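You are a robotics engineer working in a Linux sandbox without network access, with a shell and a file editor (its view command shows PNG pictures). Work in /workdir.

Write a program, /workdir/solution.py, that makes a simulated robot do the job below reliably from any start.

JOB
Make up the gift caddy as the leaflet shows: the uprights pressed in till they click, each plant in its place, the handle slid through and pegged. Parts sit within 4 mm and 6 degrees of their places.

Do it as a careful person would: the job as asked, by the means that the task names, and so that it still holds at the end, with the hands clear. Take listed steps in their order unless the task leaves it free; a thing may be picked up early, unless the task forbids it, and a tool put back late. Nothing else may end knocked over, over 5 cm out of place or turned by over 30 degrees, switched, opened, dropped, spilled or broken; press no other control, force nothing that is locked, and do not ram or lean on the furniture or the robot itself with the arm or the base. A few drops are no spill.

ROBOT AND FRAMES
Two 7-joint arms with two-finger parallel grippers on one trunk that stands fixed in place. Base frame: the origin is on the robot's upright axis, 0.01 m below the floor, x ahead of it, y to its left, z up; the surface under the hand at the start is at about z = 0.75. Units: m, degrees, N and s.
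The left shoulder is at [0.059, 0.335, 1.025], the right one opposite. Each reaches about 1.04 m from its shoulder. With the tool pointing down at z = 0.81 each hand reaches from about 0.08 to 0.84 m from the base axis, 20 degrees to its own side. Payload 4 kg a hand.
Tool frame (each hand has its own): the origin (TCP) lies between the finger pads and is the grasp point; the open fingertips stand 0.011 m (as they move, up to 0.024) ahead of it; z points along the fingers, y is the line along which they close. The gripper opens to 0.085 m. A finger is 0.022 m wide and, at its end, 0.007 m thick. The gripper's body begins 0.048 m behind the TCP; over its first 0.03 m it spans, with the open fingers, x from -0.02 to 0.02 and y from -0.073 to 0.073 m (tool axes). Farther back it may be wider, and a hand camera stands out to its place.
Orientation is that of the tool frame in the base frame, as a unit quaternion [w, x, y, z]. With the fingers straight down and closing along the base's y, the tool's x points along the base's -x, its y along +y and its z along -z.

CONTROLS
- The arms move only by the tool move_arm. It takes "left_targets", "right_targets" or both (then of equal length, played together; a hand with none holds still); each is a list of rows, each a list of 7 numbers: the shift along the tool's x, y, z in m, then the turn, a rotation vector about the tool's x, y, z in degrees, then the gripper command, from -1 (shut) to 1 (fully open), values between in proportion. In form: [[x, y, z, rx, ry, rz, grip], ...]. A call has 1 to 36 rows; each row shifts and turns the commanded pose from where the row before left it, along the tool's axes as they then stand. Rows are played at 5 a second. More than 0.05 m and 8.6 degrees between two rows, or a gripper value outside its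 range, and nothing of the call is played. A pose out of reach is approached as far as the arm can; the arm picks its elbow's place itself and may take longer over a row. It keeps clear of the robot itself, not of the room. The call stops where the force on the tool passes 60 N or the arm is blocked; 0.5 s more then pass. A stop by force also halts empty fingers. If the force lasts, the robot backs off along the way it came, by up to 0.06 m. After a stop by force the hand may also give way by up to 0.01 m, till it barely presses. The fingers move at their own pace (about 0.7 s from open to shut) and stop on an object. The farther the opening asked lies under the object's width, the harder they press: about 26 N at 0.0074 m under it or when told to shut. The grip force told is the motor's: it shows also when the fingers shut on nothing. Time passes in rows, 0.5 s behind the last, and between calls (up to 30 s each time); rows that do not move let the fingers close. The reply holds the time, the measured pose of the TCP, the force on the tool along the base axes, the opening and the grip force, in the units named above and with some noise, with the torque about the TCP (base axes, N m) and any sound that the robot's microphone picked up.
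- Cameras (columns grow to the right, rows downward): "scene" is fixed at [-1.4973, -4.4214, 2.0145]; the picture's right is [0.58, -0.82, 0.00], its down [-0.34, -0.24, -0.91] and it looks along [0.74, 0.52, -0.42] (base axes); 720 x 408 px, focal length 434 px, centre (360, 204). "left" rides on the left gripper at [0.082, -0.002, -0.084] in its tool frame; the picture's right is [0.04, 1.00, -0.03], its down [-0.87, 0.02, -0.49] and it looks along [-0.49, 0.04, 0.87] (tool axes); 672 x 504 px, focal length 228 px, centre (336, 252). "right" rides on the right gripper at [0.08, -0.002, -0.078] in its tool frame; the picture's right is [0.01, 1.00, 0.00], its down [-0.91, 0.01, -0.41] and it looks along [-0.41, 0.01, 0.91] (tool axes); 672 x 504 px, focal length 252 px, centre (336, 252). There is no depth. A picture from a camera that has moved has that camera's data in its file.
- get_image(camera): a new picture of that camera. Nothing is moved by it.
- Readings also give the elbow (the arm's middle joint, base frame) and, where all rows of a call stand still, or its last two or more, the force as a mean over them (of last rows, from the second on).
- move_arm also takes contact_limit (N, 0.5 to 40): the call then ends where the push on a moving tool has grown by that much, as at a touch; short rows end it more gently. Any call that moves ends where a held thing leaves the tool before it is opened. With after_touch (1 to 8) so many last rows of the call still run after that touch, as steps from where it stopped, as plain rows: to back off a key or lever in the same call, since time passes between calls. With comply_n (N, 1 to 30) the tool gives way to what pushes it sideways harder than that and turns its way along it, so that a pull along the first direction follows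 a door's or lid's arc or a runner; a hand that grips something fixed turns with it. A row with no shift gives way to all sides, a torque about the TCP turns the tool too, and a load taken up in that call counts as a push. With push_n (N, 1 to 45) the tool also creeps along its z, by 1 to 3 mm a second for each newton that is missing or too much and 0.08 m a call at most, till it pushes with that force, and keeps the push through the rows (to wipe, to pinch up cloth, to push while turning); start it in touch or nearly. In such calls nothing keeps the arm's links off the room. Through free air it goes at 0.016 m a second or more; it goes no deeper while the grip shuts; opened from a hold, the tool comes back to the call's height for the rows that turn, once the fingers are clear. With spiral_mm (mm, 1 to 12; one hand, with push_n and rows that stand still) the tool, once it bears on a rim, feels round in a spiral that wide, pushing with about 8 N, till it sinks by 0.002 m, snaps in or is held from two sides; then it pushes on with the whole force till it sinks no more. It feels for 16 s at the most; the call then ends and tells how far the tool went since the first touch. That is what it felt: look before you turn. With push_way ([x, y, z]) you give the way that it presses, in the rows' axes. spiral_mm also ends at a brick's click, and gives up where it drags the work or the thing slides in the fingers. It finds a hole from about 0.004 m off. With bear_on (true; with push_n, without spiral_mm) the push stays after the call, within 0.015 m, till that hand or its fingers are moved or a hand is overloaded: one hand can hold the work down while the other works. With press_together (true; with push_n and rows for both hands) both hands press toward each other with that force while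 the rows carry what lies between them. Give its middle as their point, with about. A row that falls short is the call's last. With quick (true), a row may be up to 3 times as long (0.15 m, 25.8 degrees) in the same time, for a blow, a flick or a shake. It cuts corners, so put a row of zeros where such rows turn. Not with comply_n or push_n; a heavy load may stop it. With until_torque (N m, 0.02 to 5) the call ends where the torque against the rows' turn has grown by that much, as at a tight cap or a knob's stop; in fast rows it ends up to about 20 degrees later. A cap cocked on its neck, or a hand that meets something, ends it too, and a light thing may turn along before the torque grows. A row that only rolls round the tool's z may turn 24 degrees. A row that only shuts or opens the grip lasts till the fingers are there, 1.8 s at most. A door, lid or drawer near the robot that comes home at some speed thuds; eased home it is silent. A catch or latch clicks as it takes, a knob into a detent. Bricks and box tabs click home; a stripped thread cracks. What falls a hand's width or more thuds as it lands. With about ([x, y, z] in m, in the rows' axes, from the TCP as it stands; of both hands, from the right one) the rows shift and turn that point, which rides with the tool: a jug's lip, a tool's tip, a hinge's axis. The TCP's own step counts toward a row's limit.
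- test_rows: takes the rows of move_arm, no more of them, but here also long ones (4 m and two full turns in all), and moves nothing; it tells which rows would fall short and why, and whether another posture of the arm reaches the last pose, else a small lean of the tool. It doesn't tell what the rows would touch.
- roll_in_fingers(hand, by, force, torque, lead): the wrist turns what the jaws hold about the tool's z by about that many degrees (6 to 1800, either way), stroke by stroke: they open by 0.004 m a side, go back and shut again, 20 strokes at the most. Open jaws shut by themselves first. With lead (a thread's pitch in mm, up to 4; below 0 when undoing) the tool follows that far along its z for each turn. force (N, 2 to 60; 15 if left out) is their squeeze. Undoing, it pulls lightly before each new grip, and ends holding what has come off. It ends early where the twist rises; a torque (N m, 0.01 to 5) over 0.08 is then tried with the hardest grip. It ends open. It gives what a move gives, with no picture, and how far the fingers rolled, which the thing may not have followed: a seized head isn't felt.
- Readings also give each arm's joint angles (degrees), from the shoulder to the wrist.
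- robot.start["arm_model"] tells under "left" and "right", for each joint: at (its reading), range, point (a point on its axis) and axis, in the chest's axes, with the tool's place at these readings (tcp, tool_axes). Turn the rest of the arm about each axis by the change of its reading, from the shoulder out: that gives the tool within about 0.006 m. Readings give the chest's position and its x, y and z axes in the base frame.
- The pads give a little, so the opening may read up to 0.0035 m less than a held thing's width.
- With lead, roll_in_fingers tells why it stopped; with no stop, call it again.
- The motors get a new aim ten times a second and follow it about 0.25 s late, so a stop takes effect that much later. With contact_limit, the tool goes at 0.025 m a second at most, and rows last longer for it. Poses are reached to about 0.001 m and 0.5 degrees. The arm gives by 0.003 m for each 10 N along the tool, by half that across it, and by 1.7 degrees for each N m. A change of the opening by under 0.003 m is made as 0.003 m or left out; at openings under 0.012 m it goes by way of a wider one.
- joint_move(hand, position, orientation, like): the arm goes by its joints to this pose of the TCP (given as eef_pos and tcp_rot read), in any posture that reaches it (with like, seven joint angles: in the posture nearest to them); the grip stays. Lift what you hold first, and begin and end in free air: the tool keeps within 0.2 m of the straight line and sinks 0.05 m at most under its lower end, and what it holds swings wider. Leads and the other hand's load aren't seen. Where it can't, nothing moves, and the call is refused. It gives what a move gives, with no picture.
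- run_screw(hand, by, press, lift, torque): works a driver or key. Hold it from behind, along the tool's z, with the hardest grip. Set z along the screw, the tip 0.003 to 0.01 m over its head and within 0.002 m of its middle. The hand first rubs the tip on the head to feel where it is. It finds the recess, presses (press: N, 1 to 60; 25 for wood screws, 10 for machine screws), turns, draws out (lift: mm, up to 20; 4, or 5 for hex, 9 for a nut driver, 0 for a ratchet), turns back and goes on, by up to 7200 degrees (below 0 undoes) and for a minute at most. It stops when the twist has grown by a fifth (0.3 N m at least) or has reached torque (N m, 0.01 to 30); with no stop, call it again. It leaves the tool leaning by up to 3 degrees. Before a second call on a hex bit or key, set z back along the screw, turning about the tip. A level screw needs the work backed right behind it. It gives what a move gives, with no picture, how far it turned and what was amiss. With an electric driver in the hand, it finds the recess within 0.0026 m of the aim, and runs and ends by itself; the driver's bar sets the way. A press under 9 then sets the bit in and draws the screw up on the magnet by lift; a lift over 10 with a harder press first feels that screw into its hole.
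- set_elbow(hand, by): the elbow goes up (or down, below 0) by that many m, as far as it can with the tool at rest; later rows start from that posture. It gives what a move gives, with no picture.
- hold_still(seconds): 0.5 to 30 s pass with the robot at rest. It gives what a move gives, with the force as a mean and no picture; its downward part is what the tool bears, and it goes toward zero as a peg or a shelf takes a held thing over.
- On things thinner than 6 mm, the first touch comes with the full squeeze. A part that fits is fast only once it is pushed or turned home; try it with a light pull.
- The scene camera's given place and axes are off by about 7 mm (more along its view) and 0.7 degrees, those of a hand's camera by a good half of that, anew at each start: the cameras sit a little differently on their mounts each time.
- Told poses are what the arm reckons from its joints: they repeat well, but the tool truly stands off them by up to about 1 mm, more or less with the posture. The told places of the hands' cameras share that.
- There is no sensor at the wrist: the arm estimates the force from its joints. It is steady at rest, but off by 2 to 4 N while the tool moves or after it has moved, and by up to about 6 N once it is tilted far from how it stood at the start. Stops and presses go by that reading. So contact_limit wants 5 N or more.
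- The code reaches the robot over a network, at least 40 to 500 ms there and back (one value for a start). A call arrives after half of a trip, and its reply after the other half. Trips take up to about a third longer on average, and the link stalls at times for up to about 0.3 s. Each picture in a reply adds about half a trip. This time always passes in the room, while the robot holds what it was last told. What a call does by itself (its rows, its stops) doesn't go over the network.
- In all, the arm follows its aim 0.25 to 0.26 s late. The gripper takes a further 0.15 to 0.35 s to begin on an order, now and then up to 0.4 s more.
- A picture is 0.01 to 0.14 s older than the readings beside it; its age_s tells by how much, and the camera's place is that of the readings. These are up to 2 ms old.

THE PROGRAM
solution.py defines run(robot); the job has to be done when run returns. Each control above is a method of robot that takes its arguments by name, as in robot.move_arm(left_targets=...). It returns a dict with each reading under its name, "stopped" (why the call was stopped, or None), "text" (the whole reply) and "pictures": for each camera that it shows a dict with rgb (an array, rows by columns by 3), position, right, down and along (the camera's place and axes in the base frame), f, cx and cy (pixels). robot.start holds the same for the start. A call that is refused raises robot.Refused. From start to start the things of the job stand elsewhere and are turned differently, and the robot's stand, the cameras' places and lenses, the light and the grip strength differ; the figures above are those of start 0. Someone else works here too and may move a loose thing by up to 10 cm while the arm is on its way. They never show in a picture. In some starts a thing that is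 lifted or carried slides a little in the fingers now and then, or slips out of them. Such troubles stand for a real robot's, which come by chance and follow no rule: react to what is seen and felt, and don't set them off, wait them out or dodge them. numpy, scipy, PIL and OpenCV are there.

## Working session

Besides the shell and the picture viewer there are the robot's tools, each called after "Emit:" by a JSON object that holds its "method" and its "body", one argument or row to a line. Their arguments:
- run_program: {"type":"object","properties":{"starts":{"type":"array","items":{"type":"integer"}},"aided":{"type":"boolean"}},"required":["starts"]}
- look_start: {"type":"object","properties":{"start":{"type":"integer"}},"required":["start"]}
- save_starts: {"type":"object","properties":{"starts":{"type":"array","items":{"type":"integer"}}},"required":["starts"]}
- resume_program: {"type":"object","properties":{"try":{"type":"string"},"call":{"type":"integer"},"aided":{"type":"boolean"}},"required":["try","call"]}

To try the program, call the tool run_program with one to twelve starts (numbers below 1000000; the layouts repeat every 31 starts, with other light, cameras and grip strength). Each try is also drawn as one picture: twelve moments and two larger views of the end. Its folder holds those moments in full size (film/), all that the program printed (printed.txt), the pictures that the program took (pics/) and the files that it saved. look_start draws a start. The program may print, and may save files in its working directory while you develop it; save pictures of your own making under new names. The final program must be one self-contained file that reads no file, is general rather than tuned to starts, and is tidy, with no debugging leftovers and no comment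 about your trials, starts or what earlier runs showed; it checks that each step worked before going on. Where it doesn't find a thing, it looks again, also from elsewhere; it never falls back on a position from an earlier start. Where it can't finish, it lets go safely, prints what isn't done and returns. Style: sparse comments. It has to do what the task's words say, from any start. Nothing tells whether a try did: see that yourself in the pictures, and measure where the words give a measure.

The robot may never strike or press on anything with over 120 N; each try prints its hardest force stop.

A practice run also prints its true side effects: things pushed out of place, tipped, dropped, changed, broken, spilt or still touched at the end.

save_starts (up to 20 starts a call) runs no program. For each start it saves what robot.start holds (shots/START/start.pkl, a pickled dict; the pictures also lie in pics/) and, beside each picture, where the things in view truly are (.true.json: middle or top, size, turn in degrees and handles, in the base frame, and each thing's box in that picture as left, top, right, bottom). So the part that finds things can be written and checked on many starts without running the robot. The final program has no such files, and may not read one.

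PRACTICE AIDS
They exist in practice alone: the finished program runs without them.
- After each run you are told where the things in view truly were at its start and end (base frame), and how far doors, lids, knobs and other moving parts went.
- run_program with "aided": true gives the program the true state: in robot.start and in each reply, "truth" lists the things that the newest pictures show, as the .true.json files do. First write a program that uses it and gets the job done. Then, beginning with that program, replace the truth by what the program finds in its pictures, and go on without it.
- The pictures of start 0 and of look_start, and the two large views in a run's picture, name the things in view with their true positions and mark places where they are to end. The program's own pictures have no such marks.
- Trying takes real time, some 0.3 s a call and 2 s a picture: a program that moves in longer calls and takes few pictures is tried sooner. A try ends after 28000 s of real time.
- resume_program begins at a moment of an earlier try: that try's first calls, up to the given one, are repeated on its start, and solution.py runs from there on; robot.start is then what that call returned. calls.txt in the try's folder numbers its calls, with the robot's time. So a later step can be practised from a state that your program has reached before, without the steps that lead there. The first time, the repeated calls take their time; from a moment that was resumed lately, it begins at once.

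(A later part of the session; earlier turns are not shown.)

```bash
cd /workdir/dev && cat p4_scene.py p5_plan.py
```

```text
# ---------------------------------------------------------------- the scene

class Seat:
    """A place in the caddy, in its frame; the front faces -y."""

    def __init__(self, step, shape, *at):
        self.step, self.shape, self.at, self.filled = step, shape, np.array(at), False


def leaflet_steps():
    bar = SLOT_FLOOR + WINDOW_Z
    return ([Seat(2, UPRIGHT, x, 0, SLOT_FLOOR) for x in (-SLOT_X, SLOT_X)]
            + [Seat(3, plant, k * POT_X, POT_Y, POT_FLOOR) for k, plant in zip((-1, 0, 1), (WHITE, RED, PURPLE))]
            + [Seat(4, plant, k * POT_X, -POT_Y, POT_FLOOR) for k, plant in zip((-1, 0, 1), (PURPLE, RED, WHITE))]
            + [Seat(5, BAR, 0, 0, bar)]
            + [Seat(6, PEG, x, 0, bar + 0.01 - PIN) for x in (-BAR_HOLE, BAR_HOLE)])


def solid_of(things, *but):
    return union(t.solid for t in things if t not in but)


def share(views, thing, stuff, cover):
    """How much of the thing's core looks like that stuff, and how many sightings that rests on."""
    points, yes, seen = carry(thing.pose, thing.shape.core * thing.scale), 0.0, 1e-6
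    for view in views:
        pixels = view.project(points)
        open_ = sample(view.clear, pixels) * ~cover.hides(view.eye, points, 0.004)
        yes, seen = yes + (open_ * sample(view.masks[stuff], pixels)).sum(), seen + open_.sum()
    return yes / seen, seen / len(points)


def plant_kind(views, plant, cover):
    def tone(z):
        points = carry(plant.pose, np.c_[np.r_[circle(0.004, count=6), circle(0.01, count=12)], np.full(18, z)] * plant.scale)
        seen = [(tones(sample(v.smooth, v.project(points))) - v.lens.cast)[
            (sample(v.clear, v.project(points)) > 0.9) & ~cover.hides(v.eye, points)] for v in views]
        return np.median(np.concatenate(seen + [np.zeros((1, 3))]), 0)

    leaves, crown = tone(0.075), tone(0.105)
    if crown[0] < 0.17:
        return WHITE
    return RED if crown[0] - crown[1] > 0.45 or crown[0] - leaves[0] > 0.5 else PURPLE


class Scene:
    """What is known about the bench."""

    def __init__(self):
        self.table, self.scale = 0.745, 1.0
        self.caddy = self.leaflet = None
        self.loose, self.clutter, self.seats = [], NOTHING, leaflet_steps()

    def place(self, seat):
        return self.caddy.pose @ frame(seat.at * self.scale)

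    def part(self, seat):
        return Thing(seat.shape, self.place(seat), self.scale)

    @property
    def fitted(self):
        return [self.part(seat) for seat in self.seats if seat.filled]

    def cover(self, *but):
        return union(t.shape.cover.at(t.pose, t.scale) for t in [self.caddy, *self.loose, *self.fitted] if t not in but)

    def obstacles(self, *but):
        if self.caddy is None:
            return box((0.3, -1, 0), (1.2, 1, self.table + 0.22)) + box((0.86, -0.6, 0), (1.2, 0.3, self.table + 0.32))
        room = box((0.2, -2, 0), (2, 2, self.table)) + box((WALL + 0.06, -2, 0), (2, 2, 2))
        return room + self.clutter + solid_of([self.caddy, self.leaflet, *self.loose, *self.fitted], *but)

    def read(self, views):
        """Finds everything in views that cover the bench."""
        first = self.caddy is None
        if first:
            balance(views, self.table)
            for lens in dict.fromkeys(v.lens for v in views):
                find_mount([v for v in views if v.lens is lens])
        self.loose = []
        self.find_caddy(views, first)
        self.find_leaflet(views)
        self.find_wood(views)
        if first:
            self.table = settle(views, [self.caddy, *self.loose], self.table, (3, 2))
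            self.scale = self.caddy.scale
        self.find_plants(views)
        self.find_pegs(views)
        self.find_clutter(views)

    def wanted(self, *shapes):
        return sum(seat.shape in shapes and not seat.filled for seat in self.seats)

    def find_caddy(self, views, first):
        if not first and fit(views, self.caddy, cover=self.cover(self.caddy)) > 0.6:
            return
        _, pose = search(views, "green", CADDY.solid.at(frame(), self.scale), [0.037], self.table, range(0, 180, 4), step=0.004)[0]
        caddy = Thing(CADDY, pose, self.scale)
        if first:
            fit(views, caddy, (20, 20, 10, 0.03, 0.03, 10), (14, 8), stretch=0.05)
            self.table = settle(views, [caddy], caddy.pose[2, 3], (8, 4, 2))
            self.scale = caddy.scale
            wrong_way = pose[0, 1] < 0
        else:
            wrong_way = pose[:3, 0] @ self.caddy.pose[:3, 0] < 0
        caddy.pose = caddy.pose @ frame(R=turn(Z, 180 * wrong_way))
        self.caddy, before = caddy, self.caddy
        if fit(views, caddy, reaches=(10, 5, 2), cover=self.cover(caddy)) < 0.5:
            self.caddy = before
            raise Trouble("the caddy isn't in sight")

    def find_leaflet(self, views):
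        _, pose = search(views, "paper", box((0.005, -0.21, 0), (0.03, 0.21, 0.1)), [0.015], self.table, range(-45, 46, 3),
                         area=((0.6, -0.65), (1.05, 0.4)), step=0.004)[0]
        tries = [Thing(LEAFLET, pose @ frame((-back, 0, 0.004))) for back in (0, 0.03, 0.06, 0.09)]
        self.leaflet = max(tries, key=lambda t: fit(views, t, (20, 20, 1, 0.03, 1, 10), (20, 12, 6, 3, 2), self.cover(), t.pose, 0.06))
        self.leaflet.q = fit(views, self.leaflet, reaches=(2,))

    def keep(self, found, count, least, apart):
        """Takes the best of the (quality, thing) pairs that lie apart."""
        kept = []
        for quality, thing in sorted(found, key=lambda pair: -pair[0]):
            middle = thing.solid.centre[0]
            if quality > least and len(kept) < count and all(dist(middle, k.solid.centre[0]) > apart for k in kept):
                kept.append(thing)
                thing.q = quality
        self.loose += kept
        return kept

    def find_wood(self, views):
        s, cover, found = self.scale, self.cover(), []
        for score, pose in search(views, "wood", drum(0.022, 0, 0.2), [0.135 * s, 0.176 * s], self.table, count=6, apart=0.04):
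            if score > 0.15 and solid_of(self.fitted).distance(pose[:3, 3] + 0.14 * Z) > 0.015:
                for yaw in range(0, 180, 20):
                    upright = Thing(UPRIGHT, frame(pose[:3, 3] + IN_HOLDER * s * Z, turn(Z, yaw)), s)
                    found.append((fit(views, upright, (20, 20, 0.2, 1, 1, 15), (10, 6, 3, 2), cover), upright))
        self.ups = sorted(round(float(f[0]), 2) for f in found)[::-1]
        self.keep(found, self.wanted(UPRIGHT), 0.5, 0.03)
        cover, found = self.cover(), []
        for _, pose in search(views, "wood", BAR.solid.at(frame(0.01 * s * Z), s), [0.016], self.table, range(0, 180, 2),
                              2, 0.05, cover=cover) * bool(self.wanted(BAR)):
            for roll, height in ((0, 0.01), (90, 0.008)):
                bar = Thing(BAR, shifted(pose, height * s * Z) @ frame(R=turn(X, roll)), s)
                found.append((fit(views, bar, cover=cover), bar))
        self.keep(found, self.wanted(BAR), 0.55, 0)

    def find_plants(self, views):
        cover = self.cover() + self.leaflet.solid
        found = search(views, "plant", RED.solid.at(frame(), self.scale), [0.02, 0.05, 0.085], self.table, count=8, apart=0.045, cover=cover)
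        self.scores = [round(f[0], 2) for f in found]
        plants = self.keep([(score, Thing(PURPLE, pose, self.scale)) for score, pose in found
                            if self.caddy.solid.distance(pose[:3, 3]) > 0.01], self.wanted(*PLANTS), 0.42, 0.045)
        for plant in plants:
            fit(views, plant, (5, 5, 0.1, 0.03, 0.03, 0), (4, 3, 2), self.cover(plant))
            plant.shape = plant_kind(views, plant, self.cover(plant))

    def find_pegs(self, views):
        cover, found = self.cover() + self.leaflet.solid, []
        for score, pose in search(views, "red", PEG.solid.at(frame(), self.scale), [0.035 * self.scale], self.table, count=6,
                                  apart=0.02, area=(BENCH[0], (0.95, 0.42)), cover=cover, step=0.002):
            peg = Thing(PEG, pose, self.scale)
            if score > 0.25 and self.obstacles().distance(peg.point(0, 0, 0.035)) > 0.004:
                found.append((score * fit(views, peg, (5, 5, 0.1, 0.03, 0.03, 0), (4, 3, 2), cover), peg))
        self.pegs = sorted(round(f[0], 2) for f in found)
        self.keep(found, self.wanted(PEG), 0.2, 0.016)

    def find_clutter(self, views):
        """Boxes round the wooden things that are no part of the job."""
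        self.clutter, known = NOTHING, solid_of([self.caddy, *self.loose, *self.fitted])
        for low, top in ((0.012, 0.029), (0.04, 0.06)):
            grid = ground(*BENCH, 0.005, self.table + low)
            taken = (hull(views, "wood", grid, known) > 0.45) & (known.distance(grid) > 0.008)
            count, labels = cv2.connectedComponents(cv2.morphologyEx(taken.astype(np.uint8), cv2.MORPH_OPEN, np.ones((3, 3))))
            for label in range(1, count):
                centre, size, yaw = cv2.minAreaRect(grid[labels == label][:, :2].astype(np.float32))
                self.clutter += Solid((*centre, self.table + top / 2), turn(Z, yaw), np.r_[np.add(size, 0.006), top] / 2, 0.0)


# ---------------------------------------------------------------- planning

STAND = box((-0.25, -0.45, 0), (0.18, 0.45, 0.76)) + rod((-0.13, 0, 0.7), (-0.13, 0, 1.6), 0.06)
BAR_RUN = BAR_END + SLOT_X + 0.03


def spread(poses, points):
    return np.einsum("nij,kj->nki", poses[:, :3, :3], points) + poses[:, None, :3, 3]


def room(poses, balls, obstacles):
    """The clearance of balls that ride with the tool, for each pose."""
    return (obstacles.distance(spread(poses, balls[0])) - balls[1]).min(1)


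def elbow_room(arm, joints, obstacles):
    links, radii = arm.chain.balls(*arm.chain.forward(joints)[1:])
    return (obstacles.distance(links) - radii).min(-1)


def stances(arm, ways, opening, obstacles, count=100):
    """The best ways (rows of poses, the first in free air): their indices, the joints at their starts and their worth."""
    q, worth = arm.chain.styles(ways)
    able = np.flatnonzero(worth.max(1) > -np.inf)
    gap = np.min([room(poses, hand_balls(round(opening * 1000)), obstacles) for poses in ways[able, 1:].swapaxes(0, 1)], 0)
    worth[able] += np.where(gap > 0.001, 2 * np.minimum(gap / 0.007, 1) + 0.5 * np.minimum(gap / 0.02, 1), -np.inf)[:, None]
    way, style = np.unravel_index(np.argsort(-worth, axis=None)[:count], worth.shape)
    keep = (worth[way, style] > -np.inf) & (elbow_room(arm, q[way, style], obstacles).min(1) > 0.005)
    return way[keep], q[way, style][keep, 0], worth[way, style][keep]


def pick_opening(grip, scale):
    return min(grip.width * scale + (0.016 if grip.width > 0.04 else 0.024), OPEN)


def put_opening(grip, scale):
    return grip.width * scale + 0.009


def pick_lift(shape):
    return 0.11 if shape is UPRIGHT else 0.15


class Errand:
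    """A thing's way to a seat, or to a spot on the bench. `turn` picks among the thing's like sides."""

    def __init__(self, scene, thing, seat=None, spot=None):
        self.scene, self.thing, self.seat, self.spot = scene, thing, seat, spot
        self.sliding = bool(seat) and thing.shape is BAR
        self.lift = {UPRIGHT: 0.1, BAR: 0.03, PEG: 0.06}.get(thing.shape, 0.15) if seat else pick_lift(thing.shape)
        self.worth = -np.inf
        self.arm = self.grip = self.pick_turn = self.pick_joints = self.turn = self.joints = self.short = None

    @property
    def place(self):
        return self.scene.place(self.seat) if self.seat else self.spot

    def puts(self, arm, tool, opening, obstacles):
        """Stances for setting the thing down with the tool at that pose in its frame, each with how far short it stops."""
        shape, s = self.thing.shape, self.thing.scale
        homes = self.place @ np.array(shape.turns)
        out = -homes[:, :3, 0] if self.sliding else Z
        found = []
        for k, short in enumerate({BAR: (0, 0.038 * s), PEG: (0.003, 0.017 * s)}.get(shape, (0,)) if self.seat else (0,)):
            ends = shifted(homes @ tool, short * out)
            run = [shifted(homes @ tool, t * BAR_RUN * s * out) for t in (1, 0.7, 0.4) if self.sliding]
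            way, joints, worth = stances(arm, np.stack(run + [shifted(ends, self.lift * Z), ends], 1), opening, obstacles)
            found.append((way, joints, worth - 0.8 * k, np.full(len(way), short)))
        return [np.concatenate(column) for column in zip(*found)]

    def pair(self, arm, grip, tool, picks, obstacles):
        """Keeps the best match of these pick stances with a put stance, if it beats the plan so far."""
        way, joints, worth = picks
        put_way, put_joints, put_worth, short = self.puts(arm, tool, put_opening(grip, self.thing.scale), obstacles)
        apart = np.abs(joints[:, None] - put_joints)
        total = worth[:, None] + put_worth - apart.max(2) / 400 - apart.sum(2) / 1200 - grip.cost
        total[(joints[:, None, [1, 5]] * put_joints[:, [1, 5]] < 0).any(2)] -= 3
        if total.max(initial=-np.inf) > self.worth:
            i, j = np.unravel_index(total.argmax(), total.shape)
            turns = self.thing.shape.turns
            self.worth, self.arm, self.grip, self.pick_turn, self.pick_joints = total[i, j], arm, grip, turns[way[i]], joints[i]
            self.turn, self.joints, self.short = turns[put_way[j]], put_joints[j], short[j]

    def plan(self, arms):
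        thing = self.thing
        obstacles = self.scene.obstacles(thing) + STAND
        for arm, grip in itertools.product(arms, thing.shape.grips):
            tool = grip.pose(thing.scale)
            poses = thing.pose @ np.array(thing.shape.turns) @ tool
            ways = np.stack([shifted(poses, pick_lift(thing.shape) * Z), poses], 1)
            picks = stances(arm, ways, pick_opening(grip, thing.scale), obstacles)
            if len(picks[0]):
                self.pair(arm, grip, tool, picks, obstacles)
        return self

    def replan(self, arm, grip):
        """The same, for a thing that is in the hand already."""
        self.worth = -np.inf
        self.pair(arm, grip, inv(arm.hold), ([0], arm.joints[None], np.full(1, 3.0)), self.scene.obstacles(self.thing) + STAND)
        return self


def vantages(arm, probes, wish, obstacles, cover):
    """Yields poses and joints, best first, from which the arm's camera sees the probes; `wish` rates directions."""
    sights = np.array([turn(Z, yaw) @ turn(Y, -rise)[:, 0] for rise in range(5, 86, 16)
                       for yaw in np.arange(0, 360, 20 / np.cos(np.radians(rise)))])
    target, least = probes.mean(0), 2.2 * np.linalg.norm(probes - probes.mean(0), axis=1).max()
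    poses, bonus = [], []
    for sight, liking in zip(sights, wish(sights)):
        for reach in (0.14, 0.18, 0.23, 0.3, 0.4):
            eye = target + reach * sight
            if liking > -3 and reach > least and cover.hides(eye, probes).mean() < 0.3:
                axes = swing(Z, -sight) @ np.array(spins(10))
                poses += [frame(eye - R @ arm.mount[:3, 3], R) for R in axes]
                bonus += [liking - reach / 0.1 - 3 * cover.hides(eye, probes).mean()] * len(axes)
    poses = np.reshape(poses, (-1, 4, 4))
    ways = np.stack([shifted(poses, t * (Z - 0.5 * poses[:, :3, 2])) for t in (0, 0.07, 0.15)], 1)
    q, worth = arm.chain.styles(ways)
    _, elbow, wrist = arm.chain.forward(q[:, :, 0])
    crowding = np.maximum(0.28 - arm.chain.side * elbow[..., 1], 0) + np.maximum(0.2 - wrist[..., 0] - arm.chain.side * wrist[..., 1], 0)
    worth += np.array(bonus)[:, None] - np.abs(q[:, :, 0] - arm.joints).max(2) / 200 - crowding / 0.08
    given = []
    for k in np.argsort(-worth.max(1))[:(worth.max(1) > -np.inf).sum()]:
        joints = q[k, worth[k].argmax()]
        if all(np.abs(joints[0] - other).max() > 25 for other in given):
            if min(room(ways[k], hand_balls(85, 0.025), obstacles).min(), elbow_room(arm, joints, obstacles).min()) > 0.025:
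                given.append(joints[0])
                yield poses[k], joints[0]


def route(chain, start, goal, balls, obstacles, loaded, rng):
    """Postures between which the arm can swing in straight joint moves; the goal is the last."""
    def survey(q):
        T, elbow, wrist = chain.forward(q)
        links, radii = chain.balls(elbow, wrist)
        points = spread(T, balls[0])
        gaps = obstacles.distance(np.concatenate([points, links], 1)) - np.r_[balls[1], radii]
        return T, gaps.min(1), (points[..., 2] - balls[1]).min(1)

    both = np.array([start, goal])
    ends, end_gap, end_low = survey(both)
    lean = angle(ends[:, :3, 2], -Z).max() + (25 if loaded else 120)

    def fine(q):
        T, gap, low = survey(q)
        away = np.linalg.norm(T[:, None, :3, 3] - ends[:, :3, 3], axis=-1) + np.abs(q[:, None] - both).max(-1) / 1000
        need = np.minimum((end_gap - 0.003 + 0.1 * away).min(1), 0.025)
        return (gap > need) & (low > min(end_low.min() - 0.015, 0.96)) & (angle(T[:, :3, 2], -Z) < lean)

    def direct(a, b):
        """Whether joint_move takes the straight way between postures."""
        p = chain.forward(a[..., None, :] + np.linspace(0, 1, 9)[:, None] * (b - a)[..., None, :])[0][..., :3, 3]
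        p = p - p[..., :1, :]
        line = unit(p[..., -1:, :])
        along = np.clip((p * line).sum(-1), 0, np.linalg.norm(p[..., -1:, :], axis=-1))
        bulge = np.linalg.norm(p - along[..., None] * line, axis=-1).max(-1)
        return (bulge < 0.16) & (p[..., 2].min(-1) > np.minimum(p[..., -1, 2], 0) - 0.035)

    def passable(a, b):
        return fine(np.linspace(a, b, int(np.abs(a - b).max() / 4) + 4)).all()

    def drawn_back(T, q, count):
        """Postures like q with the hand raised and drawn back."""
        by = rng.uniform(0, 0.3, (count, 1)) * (Z - T[:3, 2] * rng.uniform(0, 1, (count, 1)) + rng.normal(0, 0.15, (count, 3)))
        options = chain.inverse(shifted(T, by)[:, None], chain.STYLES)
        return options[np.arange(count), np.abs(options - q).max(2).argmin(1)]

    if direct(start, goal) and passable(start, goal):
        return [goal]
    nodes, free, blocked = both, set(), {(0, 1)}
    for scatter in (4, 10, 20, 30):
        near, far = (np.r_[[q] * 20, drawn_back(T, q, 180)] for T, q in zip(ends, both))
        t = np.clip(rng.uniform(-0.25, 1.25, (200, 1)) + rng.normal(0, scatter / 120, (200, 7)), 0, 1)
        fresh = rng.permutation(near + t * (far - near) + rng.normal(size=(200, 7)) * scatter * rng.uniform(0, 1, (200, 1)))
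        fresh = fresh[chain.ease(fresh) > -0.1]
        nodes = np.r_[nodes, fresh[fine(fresh)][:45]]
        cost = (np.linalg.norm(nodes[:, None] - nodes, axis=-1) + 30) * direct(*np.broadcast_arrays(nodes[:, None], nodes))
        for hop in blocked:
            cost[hop] = cost[hop[::-1]] = 0
        for _ in range(150):
            length, before = dijkstra(cost, indices=0, return_predecessors=True)
            if np.isinf(length[1]):
                break
            path = [1]
            while path[0]:
                path.insert(0, before[path[0]])
            for hop in zip(path, path[1:]):
                if hop not in free and not passable(*nodes[list(hop)]):
                    blocked.add(hop)
                    cost[hop] = cost[hop[::-1]] = 0
                    cost[list(hop)] *= 1.03
                    break
                free.add(hop)
            else:
                return list(nodes[path[1:]])
    return None
```

```bash
cd /workdir/dev && cat p6_job.py debug.py draw.py load.py show.py t_route.py fake.py t_scene.py build.sh
```

```text
# ---------------------------------------------------------------- the job

SURVEY = {"right": [(0.46, -0.26, 1.08, -20, 24), (0.50, -0.10, 1.08, -5, 14), (0.58, -0.12, 1.09, -80, 5), (0.65, -0.25, 1.10, 180, -6),
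                    (0.62, -0.52, 1.10, 170, 0), (0.58, -0.60, 1.09, 80, 8), (0.46, -0.56, 1.08, 20, 10)],
          "left": [(0.47, 0.36, 1.08, -40, 12), (0.60, 0.42, 1.09, 275, 5), (0.65, 0.18, 1.10, 180, -6), (0.56, 0.06, 1.08, 80, 2),
                   (0.52, -0.02, 1.08, 5, 10), (0.45, 0.12, 1.08, 15, 26)]}
IN_HAND = (4, 0.7, 4, 0.3, 4, 0.3)


def must(why, what):
    if why:
        raise Trouble(f"{what}: {why}")


def note(*words):
    pass


class Job:
    def __init__(self, robot):
        self.rig, self.scene, self.rng = Rig(robot), Scene(), np.random.default_rng(0)
        self.arms = list(self.rig.arms.values())
        for arm in self.arms:
            arm.view_of(robot.start["pictures"][arm.name])

    def other(self, arm):
        return self.rig.arms[OTHER[arm.name]]

    def around(self, arm):
        return self.scene.obstacles(arm.held) + STAND + self.other(arm).solid()

    def travel(self, arm, goal, joints=None):
        """Takes the hand through free air."""
        q, worth = arm.chain.styles(goal[None, None])
        near = np.abs(q[0, :, 0] - (arm.joints if joints is None else joints)).max(1) / (400 if joints is None else 5)
        joints = q[0, (np.maximum(worth[0], -2) - near).argmax(), 0]
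        why = "no free way"
        for _ in range(4):
            for hop in route(arm.chain, arm.joints, joints, arm.balls(), self.around(arm), bool(arm.held), self.rng) or ():
                why = arm.swing_to(goal if np.array_equal(hop, joints) else arm.chain.forward(hop)[0], hop)
                if why:
                    break
            if not why:
                return
            note("travel", why)
            if why != "no free way" and not why.startswith("refused"):
                break
        must(why, f"the {arm.name} hand didn't get through")

    def park(self, arm):
        """Takes a hand out of the way; with a load it stays over the bench."""
        spot = (0.5, 0.45 * SIDE[arm.name] - 0.08, self.scene.table + 0.38) if arm.held else (0.28, 0.72 * SIDE[arm.name], 1.1)
        if dist(arm.pose[:3, 3], spot) > 0.02:
            poses = np.array([frame(spot, R @ (arm.pose[:3, :3] if arm.held else tool_down(0))) for R in spins(12)])
            q, worth = arm.chain.styles(poses[:, None])
            k, style = np.unravel_index((worth - np.abs(q[:, :, 0] - arm.joints).max(2) / 150).argmax(), worth.shape)
            self.travel(arm, poses[k], q[k, style, 0])

    def survey(self):
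        views = []
        for arm in self.arms[::-1]:
            if not arm.held:
                self.park(self.other(arm))
                arm.opening = OPEN
                for x, y, z, yaw, pitch in SURVEY[arm.name]:
                    self.travel(arm, frame((x, y, z), tool_down(yaw, pitch)))
                    arm.rest(3 if arm.width < OPEN - 0.003 else 1)
                    views.append(arm.snap())
        self.scene.read(views)

    def look(self, arm):
        """A new picture, checked for things that have gone from their places."""
        arm.rest(loaded=True)
        view, scene = arm.snap(), self.scene
        for thing in [scene.caddy, *scene.loose]:
            bare, seen = share([view], thing, "bench", scene.cover(thing))
            if bare > 0.15 and seen > 0.3:
                note("bare", thing.shape.name, bare, seen, dist(view.eye, thing.pose[:3, 3]))
            if bare > 0.5 and seen > 0.5 and dist(view.eye, thing.pose[:3, 3]) < 0.5 and all(thing is not a.held for a in self.arms):
                raise Trouble(f"the {thing.shape.name} is gone from its place")
        return view

    def watch(self, arm, probes, wish, keep_off):
        """A picture of the probes by a free hand."""
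        worker, scene = self.other(arm), self.scene
        cover = worker.solid() + solid_of([scene.caddy, *scene.loose, *scene.fitted], worker.held)
        arm.opening = OPEN
        for goal, joints in itertools.islice(vantages(arm, probes, wish, self.around(arm) + keep_off, cover), 4):
            try:
                self.travel(arm, goal, joints)
            except Trouble:
                continue
            arm.rest(3 if arm.width < OPEN - 0.003 else 1)
            return arm.snap()
        raise Trouble("no view of the work")

    def refit(self, views, thing, least=0.4):
        before = thing.pose
        play = (3, 3, 0.3, 0.3, 0.3, 1) if thing.shape is UPRIGHT else (3, 3, 0.5, 0.03, 0.03, 1 * (len(thing.shape.turns) < 5))
        quality = fit(views, thing, play, (8, 4, 2), self.scene.cover(thing))
        note("refit", thing, quality, before)
        if thing.shape in PLANTS:
            thing.pose = before
        elif quality < least:
            thing.pose = before
            raise Trouble(f"the {thing.shape.name} isn't where it was")

    def feel_out(self, arm, views, wide):
        """Finds how the held thing sits in the fingers."""
        thing, tool = arm.held, arm.pose
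        cover = self.scene.cover(thing)
        play = (4, 2, 4, 3, 4, 0.1) if thing.shape in PLANTS else (4, 0.7, 4, 0.4, 4, 0.4)
        best = (0, thing.pose)
        for x, down, lean in [(0, 0, 0)] + list(itertools.product((0, -0.008, 0.008), (0, 0.008, 0.016), (0, -5, 5))) * wide:
            trial = Thing(thing.shape, shifted(tool @ nudge((x * 1000, 0, 0, 0, lean, 0)) @ arm.hold, -down * Z), thing.scale)
            quality = fit(views, trial, play, (10, 6, 3, 2) if wide else (4, 2), cover, tool)
            best = max(best, (quality - 0.03 * bool(x or down or lean), trial.pose), key=lambda pair: pair[0])
            if quality > 0.85:
                break
        before, thing.pose = thing.pose, best[1]
        note("in hand", thing, best[0], before)
        if best[0] < 0.35:
            thing.pose = before
            raise Trouble(f"the {thing.shape.name} can't be made out in the fingers")
        arm.take(thing)

    def fetch(self, errand):
        arm, thing, grip = errand.arm, errand.thing, errand.grip
        thing.pose = thing.pose @ errand.pick_turn
        width, lift = grip.width * thing.scale, pick_lift(thing.shape)

        def tool(up):
            return shifted(thing.pose @ grip.pose(thing.scale), up * Z)

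        self.park(self.other(arm))
        self.travel(arm, tool(lift), errand.pick_joints)
        arm.opening = OPEN
        self.refit([self.look(arm)], thing)
        arm.opening = pick_opening(grip, thing.scale)
        must(arm.line(tool(0.075 if thing.shape in (UPRIGHT, *PLANTS) else 0.04), 0.025), "on the way down")
        self.refit([self.look(arm)], thing)
        must(arm.line(tool(0), 0.02, contact_limit=7), f"reaching round the {thing.shape.name}")
        if thing.shape in PLANTS:
            arm.grip(width)
            note("snug", arm.opening * 1000, arm.width * 1000, arm.squeeze)
            arm.snug(0.03)
        else:
            arm.grip(0.0)
        note("grip", arm.width, width, arm.squeeze)
        if arm.squeeze < 8 or not width * 0.6 < arm.width < width + 0.005:
            raise Trouble(f"the fingers didn't close on the {thing.shape.name}")
        if thing.shape not in PLANTS:
            thing.pose = shifted(thing.pose, -carry(inv(arm.pose), thing.point(*grip.spot))[1] * arm.pose[:3, 1])
        arm.take(thing)
        must(arm.shift(0.03 * Z, 0.008), "lifting")
        arm.snug(0.032)
        must(arm.shift((lift - 0.03) * Z, 0.025), "lifting")

    def release(self, errand):
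        arm = errand.arm
        arm.take(None)
        arm.grip(put_opening(errand.grip, errand.thing.scale), loaded=True)
        must(arm.shift(0.02 * Z, 0.01) or arm.shift((errand.lift - 0.02) * Z, 0.025), "drawing back")

    def lower(self, errand):
        """Brings the held thing over its seat and down into it."""
        arm, thing, s, scene = errand.arm, errand.thing, errand.thing.scale, self.scene
        mouth = {UPRIGHT: CADDY_TOP - SLOT_FLOOR, PEG: PIN}.get(thing.shape, CADDY_TOP - POT_FLOOR) * s
        host = scene.part(next(seat for seat in scene.seats if seat.shape is BAR)) if thing.shape is PEG else scene.caddy
        local = inv(host.pose) @ errand.place @ errand.turn

        def tool(up):
            return shifted(host.pose @ local, up * Z) @ inv(arm.hold)

        def height():
            return thing.pose[2, 3] - (host.pose @ local)[2, 3]

        def measure(views, wide):
            self.refit(views, scene.caddy)
            if host is scene.caddy:
                mark, cover = host, scene.cover(host)
            else:
                mark, cover = host.near(errand.place[:3, 3], 0.1), solid_of([thing] + [t for t in scene.fitted if t.shape is not BAR])
                before = mark.pose
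                note("mark", mark, fit(views, mark, (3, 1, 1, 0.3, 0.2, 0.2), (6, 3, 2), cover, host.pose @ frame(local[:3, 3])), before)
                host.pose = mark.pose
            for view in views:
                register(view, mark, cover)
            self.feel_out(arm, views, wide)
            miss = (host.pose @ local - thing.pose)[:2, 3]
            note("miss", miss * 1000, height() * 1000)
            return dist(miss)

        self.park(self.other(arm))
        self.travel(arm, tool(errand.lift), errand.joints)
        own = self.look(arm)
        self.refit([own], scene.caddy)
        probes = np.r_[carry(thing.pose, np.c_[circle(0.02, count=4), np.full(4, 0.01)]),
                       carry(errand.place, np.c_[circle(0.008, count=4), np.full(4, mouth + 0.012)])[:4 * (thing.shape not in PLANTS)]]
        across = arm.pose[:3, 1]
        sweep = union((hand_solid(0.06) + HAND_CAMERAS).at(tool(up)) for up in (0, errand.lift / 2))
        side = self.watch(self.other(arm), probes, lambda d: 3 * np.abs(d @ across) - 3, sweep)
        measure([own, side], True)
        for _ in range(3):
            must(arm.poise(tool(errand.lift), arm.hold[:3, 3]) if dist(tool(errand.lift)[:2, 3], arm.pose[:2, 3]) > 0.004 and height() > 0.05 else None, "over the seat")
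            for _ in range(3):
                must(arm.poise(tool(mouth + 0.006), arm.hold[:3, 3]), "coming over the seat")
                if thing.shape in PLANTS or measure([self.look(arm), self.other(arm).snap()], False) < 0.0006:
                    break
            why = arm.shift((errand.short - 0.004 * (thing.shape is not PEG) - height()) * Z, 0.004, contact_limit=7, loaded=True)
            note("down", bool(why), height() * 1000, arm.force)
            if height() < max(mouth - 0.008, errand.short + 0.002):
                return
            arm.shift(0.008 * Z)
        raise Trouble(f"the {thing.shape.name} doesn't go in")

    def press(self, arm, top, forces):
        """Presses on a part's top with the shut fingertips, harder and harder till it clicks."""
        arm.grip(0.0)
        tip = np.array([np.clip(-arm.pose[2, 0] * 0.1, -0.011, 0.011), 0, fingertip(0)])
        must(arm.line(shifted(arm.aim, top + 0.006 * Z - carry(arm.pose, tip)), 0.015), "coming over the part")
        arm.shift(-0.03 * Z, 0.004, contact_limit=6, loaded=True)
        for force in forces:
            if not self.rig.clicked:
                why = arm.rest(6, push_n=force, push_way=[float(v) for v in -arm.pose[2, :3]], loaded=True)
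                note("push", force, why, arm.force, self.rig.heard, (carry(arm.pose, tip) - top) * 1000)
        arm.aim = arm.pose
        must(arm.shift(0.05 * Z, 0.015), "drawing back")

    def thread(self, errand):
        arm, bar, scene, s = errand.arm, errand.thing, self.scene, errand.thing.scale
        viewer = self.other(arm)

        def home():
            return errand.place @ errand.turn

        def tool(back):
            return home() @ frame(-back * X) @ inv(arm.hold)

        def tip():
            return bar.point(BAR_END, 0, 0)

        self.park(viewer)
        self.travel(arm, tool(BAR_RUN * s), errand.joints)
        pivot = None
        for end in (-1, 1):
            axis = home()[:3, 0]
            window = carry(home(), (end * SLOT_X * s, 0, 0))
            must(arm.shift(axis * ((window - tip()) @ axis - 0.018), 0.01, loaded=True), "sliding the handle")
            probes = carry(frame(window, home()[:3, :3]), [(x, y, z) for x in (-0.012, -0.03) for y, z in ((0, 0.011), (0.009, 0), (-0.009, 0))])
            sweep = union((hand_solid(0.03) + HAND_CAMERAS).at(shifted(arm.pose, t * axis)) for t in (0.04, 0.08))
            views = [self.watch(viewer, probes, lambda d: -3 * d[:, 2] - 2 * np.abs(d @ axis + 0.4), sweep)]
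            first = unit(np.cross(axis, views[0].eye - window))
            views.append(self.watch(viewer, probes, lambda d: 4 * np.abs(d @ first) - 3.6 - 2 * np.abs(d @ axis + 0.3), sweep))
            self.refit(views, scene.caddy)
            plants = union(t.solid for t in scene.fitted if t.shape in PLANTS)
            post = min((t for t in scene.fitted if t.shape is UPRIGHT), key=lambda t: dist(t.pose[:3, 3], window)).near(window, 0.08)
            before = post.pose
            note("post", post, fit(views, post, (2, 2, 2, 0.1, 0.1, 0.3), (4, 3, 2), bar.solid + plants, frame(window)), before)
            for view in views:
                register(view, post, bar.solid + plants)
            self.feel_out(arm, views, True)
            window = post.point(0, 0, WINDOW_Z)
            if pivot is None:
                goal = frame(window - axis * ((window - tip()) @ axis + BAR_END * s), home()[:3, :3])
            else:
                goal = frame(pivot, swing(tip() - pivot, window - pivot)) @ frame(-pivot) @ bar.pose
            note("tip", (carry(goal, (BAR_END * s, 0, 0)) - tip()) * 1000, rotvec(goal[:3, :3] @ bar.pose[:3, :3].T))
            must(arm.poise(goal @ inv(arm.hold), carry(arm.hold, (BAR_END * s, 0, 0))), "aiming the handle")
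            axis = unit(window - tip())
            viewer.snap()
            why = arm.shift(axis * (dist(window, tip()) + 0.003), 0.003, contact_limit=6, loaded=True)
            note("in", bool(why), arm.force)
            self.refit([viewer.snap()], scene.caddy)
            pivot = window
            self.park(viewer) if end < 0 else None
        must(arm.shift(axis * ((home()[:3, 3] - bar.pose[:3, 3]) @ axis - errand.short), 0.005, loaded=True), "sliding the handle home")
        viewer.snap()

    def choose(self):
        """The best way to fill the hardest of the seats whose turn it is."""
        scene = self.scene
        step = min(seat.step for seat in scene.seats if not seat.filled)
        best = [max((Errand(scene, thing, seat).plan(self.arms) for thing in scene.loose if thing.shape is seat.shape), key=lambda e: e.worth)
                for seat in scene.seats if seat.step == step and not seat.filled]
        return min(best, key=lambda e: e.worth if e.arm else 99)

    def deliver(self, errand):
        arm, seat, scene = errand.arm, errand.seat, self.scene
        self.rig.heard.clear()
< truncated lines 293-299 >
...    self.press(arm, part.point(0, 0, UPRIGHT_TOP + 0.002), (15, 25, 35, 45, 45))
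        arm.opening = OPEN
        views = [self.look(arm), self.other(arm).snap()]
        self.refit(views, scene.caddy)
        part = scene.part(seat)
        before = part.pose
        note("seated", part, fit(views, part, (2, 2, 4, 0.2, 0.2, 0.2), (6, 3, 2), union(t.solid for t in scene.fitted if dist(t.pose, before) > 0) + scene.caddy.solid), before)

    def run(self):
        for arm in self.arms:
            arm.shift((1.1 - arm.pose[2, 3]) * Z)
        self.survey()
        while not all(seat.filled for seat in self.scene.seats):
            errand = self.choose()
            if not errand.arm:
                raise Trouble(f"no way to bring the {errand.thing.shape.name}")
            note("PLAN", errand, errand.seat)
            self.fetch(errand)
            self.deliver(errand)
        for arm in self.arms:
            self.park(arm)


def run(robot):
    try:
        Job(robot).run()
    except Trouble as trouble:
        print("Not done:", trouble)


import pickle, time, traceback
_log = open("log.txt", "w", buffering=1)
_D = dict(rig=None, job=None, n=0, views=[], truth={})
_NAME = {'upright':'handle upright','handle':'handle bar','peg':'handle peg','caddy':'plant caddy','white heather':'mini heather','purple heather':'mini heather','red cyclamen':'mini cyclamen'}
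def _f(w):
    if isinstance(w, np.ndarray): return '[' + ' '.join('%.1f' % v for v in w.ravel()) + ']'
    if isinstance(w, (float, np.floating)): return '%.4g' % w
    if isinstance(w, Errand): return '%s %s %s w%.0f lean %d short %.0f worth %.1f' % (w.arm.name, w.thing.shape.name, _f(w.thing.pose[:2, 3] * 1000), w.grip.width * 1000, w.grip.lean, w.short * 1000, w.worth)
    if isinstance(w, Seat): return 'seat ' + _f(w.at * 1000)
    return str(w)
def _err(th):
    P = th.solid.balls()[0]; L = th.shape.solid.balls()[0]; c = th.point(*(L.min(0) + L.max(0)) / 2)
    T = [t for t in _D['rig'].reply.get('truth') or [] if t['name'] == _NAME.get(th.shape.name) and 'centre' in t]
    if not T: return ''
    t = min(T, key=lambda t: dist(t['centre'], c))
    return 'err %s tilt %s' % (_f((c - t['centre']) * 1000), t.get('tilt'))
def note(*w):
    if len(w) == 4 and isinstance(w[1], Thing):
        th, b = w[1], w[3]
        w = (w[0], th.shape.name, 'q%.2f' % w[2], 'd', (th.pose - b)[:3, 3] * 1000, rotvec(th.pose[:3, :3] @ b[:3, :3].T), _err(th))
    print('%d %.0f' % (_D['n'], _D['rig'].reply['time_s']), *map(_f, w), file=_log)
_call = Rig.call
def _c(self, control, **a):
    _D['rig'] = self; _D['n'] += 1
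    r = _call(self, control, **a)
    if (r.get('stopped') and 'as much as was asked' not in r['stopped']) or r.get('heard'): note(' *', control, str(r.get('stopped'))[:110], r.get('heard'))
    return r
Rig.call = _c
_snap = Arm.snap
def _s(self):
    v = _snap(self); job = _D['job']; S = job.scene
    things = [(t.shape.name, t.pose, t.scale) for t in ([S.caddy, S.leaflet, *S.loose] if S.caddy else []) if t]
    _D['views'].append(dict(n=_D['n'], hand=self.name, png=cv2.imencode('.png', v.rgb)[1], f=v.f, centre=v.centre + 0.5, told=v.told, tool=v.tool, blind=list(vars(v.blind).values()),
        lens=(self.lens.correction, self.lens.cast), things=things, filled=[s.filled for s in S.seats], table=S.table, scale=S.scale, truth=self.rig.reply.get('truth'),
        held={a.name: S.loose.index(a.held) for a in job.arms if a.held in S.loose}, pose=self.pose, width=self.width))
    return v
Arm.snap = _s
_init = Job.__init__
def _i(self, robot):
    _D['job'] = self; _init(self, robot); _D['rig'] = self.rig
Job.__init__ = _i
_must = Trouble.__init__
def _t(self, *a):
    _must(self, *a); note('TROUBLE', *a)
Trouble.__init__ = _t
_run = run
def run(robot):
    t0 = time.process_time()
    try: _run(robot)
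    except Exception: traceback.print_exc(file=_log); print(traceback.format_exc()[-300:])
    note('END cpu', time.process_time() - t0, ''.join('01'[s.filled] for s in _D['job'].scene.seats))
    pickle.dump(_D['views'], open('views.pkl', 'wb'))

_poise = Arm.poise
def _p(self, goal, tip):
    n = _D['n']; r = _poise(self, goal, tip); note('poise', _D['n'] - n, (carry(self.pose, tip) - carry(goal, tip)) * 1000); return r
Arm.poise = _p
_watch = Job.watch
def _w(self, arm, probes, *a):
    v = _watch(self, arm, probes, *a); note('watch', arm.name, (v.eye - probes.mean(0)) * 1000); return v
Job.watch = _w
def load_scene(k):
    d=pickle.load(open(f'/workdir/data/scene{k}.pkl','rb')); S=Scene(); S.table,S.scale=d['table'],d['scale']
    shapes={s.name:s for s in [CADDY,LEAFLET,UPRIGHT,BAR,PEG,*PLANTS]}
    th=[Thing(shapes[n],p,s) for n,p,s in d['things']]; S.caddy,S.leaflet,S.loose=th[0],th[1],th[2:]; S.clutter=Solid(*d['clutter']); return S
def overlay(view,things,solid=None,zoom=1):
    im=cv2.resize(view.rgb,None,fx=zoom,fy=zoom,interpolation=cv2.INTER_CUBIC)
    def dot(P,c):
        for u,v in view.project(P):
            if view.framed(np.array([u,v])): im[int((v+.5)*zoom),int((u+.5)*zoom)]=c
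    for t in things:
        o=t.shape.outline; P=carry(t.pose,o[:,:3]*t.scale); s=unit(view.eye-P)
        f=np.stack([((o[:,k:k+3]@t.pose[:3,:3].T)*s).sum(1) for k in (6,9)])
        dot(P[(f.max(0)>0)&((f.min(0)<0)|(o[:,12]>0))],(255,0,255))
    if solid is not None and len(solid.radius): dot(solid.balls(0.004)[0],(255,255,0))
    return im
def load_run(name):
    D=pickle.load(open(f'/workdir/runs/{name}/views.pkl','rb')); shapes={s.name:s for s in [CADDY,LEAFLET,UPRIGHT,BAR,PEG,*PLANTS]}; out={}
    last={d['hand']:d['lens'] for d in D}
    for d in D:
        L=Lens(); L.correction,L.cast=last[d['hand']] if not d['things'] else d['lens']
        v=View(L,dict(rgb=cv2.imdecode(d['png'],1),f=d['f'],cx=d['centre'][0],cy=d['centre'][1]),d['told'],d['tool'],Solid(*d['blind'])); v.d=d
        S=Scene(); S.table,S.scale=d['table'],d['scale']
        if d['things']:
            th=[Thing(shapes[n],p,s) for n,p,s in d['things']]; S.caddy,S.leaflet,S.loose=th[0],th[1],th[2:]
        for s,f in zip(S.seats,d['filled']): s.filled=f
        v.scene=S; v.held=next((S.loose[i] for i in d['held'].values()),None); out[d['n']]=v
    return out
def crop(view,im,point,zoom,half=(110,82)):
    u,v=((view.project(point)+.5)*zoom).astype(int); h=np.multiply(half,zoom).astype(int)
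    return np.pad(im,((2000,2000),(2000,2000),(0,0)))[v+2000-h[1]:v+2000+h[1],u+2000-h[0]:u+2000+h[0]]
import pickle,sys,time,os
def src(*names):
    return '\n'.join(open(f'/workdir/dev/{n}.py').read() for n in names)
def build(g,*names):
    code=src(*names); open('/tmp/built_%d.py'%os.getpid(),'w').write(code)
    exec(compile(code,'/tmp/built_%d.py'%os.getpid(),'exec'),g)
    g['np'].set_printoptions(precision=4,suppress=True,linewidth=200)
    def load(k,calibrated=True):
        np=g['np']; d=pickle.load(open(f'/workdir/data/{k}.pkl','rb'))
        corr={h:np.eye(4) for h in ('left','right')}; z=None
        if calibrated: corr,z=pickle.load(open(f'/workdir/data/cal{k}.pkl','rb'))
        L={h:g['Lens']() for h in corr}
        for h in corr: L[h].correction=corr[h]
        V=[g['View'](L[v['hand']],v['picture'],v['told'],v['tool'],g['Solid'](*v['blind'].values())) for v in d['views']]
        for v,w in zip(V,d['views']): v.hand=w['hand']
        if calibrated: g['balance'](V,z)
        T={}
        for t in d['truth']:
            if 'size' in t and not any(np.linalg.norm(np.subtract(t['centre'],u['centre']))<0.005 for u in T.get(t['name'],[])): T.setdefault(t['name'],[]).append(t)
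        return V,T,z
    g['load']=load
ALL=[31]+list(range(1,20))
from load import *
from mont import mont
build(globals(),'p1_geom','p2_vision','p2b_parts','p3_arm','p4_scene','draw')
R=load_run(sys.argv[1]); ims=[]; N=[]
for a in sys.argv[2:]:
    n=int(a.rstrip('zpt')); n=min(R,key=lambda k:abs(k-n)); v=R[n]; S=v.scene; N.append(str(n))
    things=[S.caddy]+S.loose+S.fitted if S.caddy and 'p' not in a else []
    if 'z' in a: ims.append(crop(v,overlay(v,things,zoom=3),v.held.point(BAR_END*(v.held.shape is BAR),0,0) if v.held else carry(v.tool,(0,0,.03)),3))
    else: ims.append(overlay(v,things))
mont(ims,'/tmp/m.png',min(3,len(ims)),w=660,labels=N,rot=0)
from load import *
build(globals(),'p1_geom','p2_vision','p2b_parts','p3_arm','p4_scene','p5_plan','p6_job','draw','fake')
cv2.setNumThreads(1)
_r=route; import os; os.makedirs('/tmp/q',exist_ok=True)
def route(chain,start,goal,balls,ob,loaded,rng):
    t=time.time(); r=_r(chain,start,goal,balls,ob,loaded,rng)
    if r is None or time.time()-t>2: pickle.dump((chain.side,start,goal,balls,list(vars(ob).values()),loaded),open('/tmp/q/%d_%d.pkl'%(k,abs(start.sum()+goal.sum())*100),'wb'))
    return r or [goal]
for k in ([int(a) for a in sys.argv[1:]] or ALL):
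    R=FakeRobot(); J=Job(R); S=J.scene=load_scene(k); out=[str(k)]; t0=time.time()
    def go(a,goal,q,tag):
        t=time.time(); n=R.hops
        try: J.travel(a,goal,q); r=str(R.hops-n)
        except Trouble: r='X'; J.rig.reply.update(R.state(a.name,q))
        out[-1]+=r+('(%.0f)'%(time.time()-t) if time.time()-t>2 else '')
    while not all(s.filled for s in S.seats):
        e=J.choose(); th=e.thing; out.append(th.shape.name[0])
        if not e.arm: out[-1]+='NONE'; S.loose.remove(th); e.seat.filled=True; continue
        a=e.arm; v=J.other(a); t=time.time(); n=R.hops; J.park(v); out[-1]+=str(R.hops-n)+("(%.0f)"%(time.time()-t))*(time.time()-t>2); th.pose=th.pose@e.pick_turn; g=e.grip.pose(th.scale); out[-1]+=a.name[0].upper()
        go(a,shifted(th.pose@g,pick_lift(th.shape)*Z),e.pick_joints,'p'); th.pose=shifted(th.pose,pick_lift(th.shape)*Z); a.take(th); J.rig.reply[a.name+'_grip_width']=e.grip.width
        go(a,a.chain.forward(e.joints)[0],e.joints,'c')
        P=carry(th.pose,np.c_[circle(0.02,count=4),np.full(4,0.01)]) if th.shape is not BAR else carry(th.pose,np.c_[np.full(4,BAR_END),circle(0.01,count=4)])
        ax=a.pose[:3,1]; cover=a.solid()+solid_of([S.caddy,*S.loose,*S.fitted],th)
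        vs=list(itertools.islice(vantages(v,P,lambda d:3*np.abs(d@ax)-3,J.around(v),cover),1))
        if vs: go(v,*vs[0],'v'); d=unit(carry(vs[0][0],v.mount[:3,3])-P.mean(0)); out[-1]+='/%.0f,%.0f'%(abs(d@ax)*10,dist(carry(vs[0][0],v.mount[:3,3]),P.mean(0))*100)
        else: out[-1]+='-'
        a.take(None); J.rig.reply[a.name+'_grip_width']=.085; S.loose.remove(th); e.seat.filled=True
    print(*out,'%.0fs'%(time.time()-t0),flush=True)
class FakeRobot:
    class Refused(Exception): pass
    def __init__(s,k=1):
        s.start=pickle.load(open('/workdir/shots/1/start.pkl','rb')); s.chains={h:Chain(SIDE[h],np.array([.059,.333*SIDE[h],1.025])) for h in HANDS}; s.hops=0
    def state(s,h,q):
        T,e,_=s.chains[h].forward(q); x,y,z,w=Rotation.from_matrix(T[:3,:3]).as_quat()
        return {'stopped':None,h+'_eef_pos':T[:3,3],h+'_tcp_rot':[w,x,y,z],h+'_joint angles':q,h+'_elbow':e}
    def joint_move(s,hand,position,orientation,like): s.hops+=1; return s.state(hand,like)
from load import *
build(globals(),'p1_geom','p2_vision','p2b_parts','p3_arm','p4_scene')
cv2.setNumThreads(1)
NAME={'upright':'handle upright','handle':'handle bar','peg':'handle peg','caddy':'plant caddy','white heather':'mini heather','purple heather':'mini heather','red cyclamen':'mini cyclamen'}
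for k in ([int(a) for a in sys.argv[1:]] or ALL):
    V,T,z=load(k,False); t0=time.time(); S=Scene(); S.read(V); out=[str(k)]
    worst={}
    for th in [S.caddy]+S.loose:
        p=th.pose[:3,3]; t=min(T[NAME[th.shape.name]],key=lambda t:dist(t['centre'][:2],p[:2])); e=dist(t['centre'][:2],p[:2])*1000
        if 'heather' in th.shape.name and (t['size'][2]/S.scale<.1363)!=(th.shape is WHITE): out.append('COLOUR')
        if th.shape in (CADDY,BAR,UPRIGHT) and abs((heading(th.pose[:,0])-t['yaw']+90)%180-90)>2: out.append('YAW')
        if th.shape is BAR and abs(th.pose[2,2])<.9: out.append('ROLL')
        worst.setdefault(th.shape.stuff,[]).append((e,getattr(th,'q',1)))
    out+=['%s %d %.1f q%.2f'%(n,len(v),max(e for e,q in v),min(q for e,q in v)) for n,v in worst.items()]
    out+=['L %.2f'%S.leaflet.q,S.ups[:8],len(S.ups)//9,'yaw %.0f'%heading(S.caddy.pose[:,0])]
    print(*out,'%.0fs'%(time.time()-t0),flush=True)
    pickle.dump(dict(table=S.table,scale=S.scale,things=[(t.shape.name,t.pose,t.scale) for t in [S.caddy,S.leaflet]+S.loose],clutter=list(vars(S.clutter).values())),open(f'/workdir/data/scene{k}.pkl','wb'))
#!/bin/bash
cd /workdir/dev
cat p1_geom.py p2_vision.py p2b_parts.py p3_arm.py p4_scene.py p5_plan.py p6_job.py "$@" > ../solution.py
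python -c "import ast;ast.parse(open('../solution.py').read())" && wc -l ../solution.py
```

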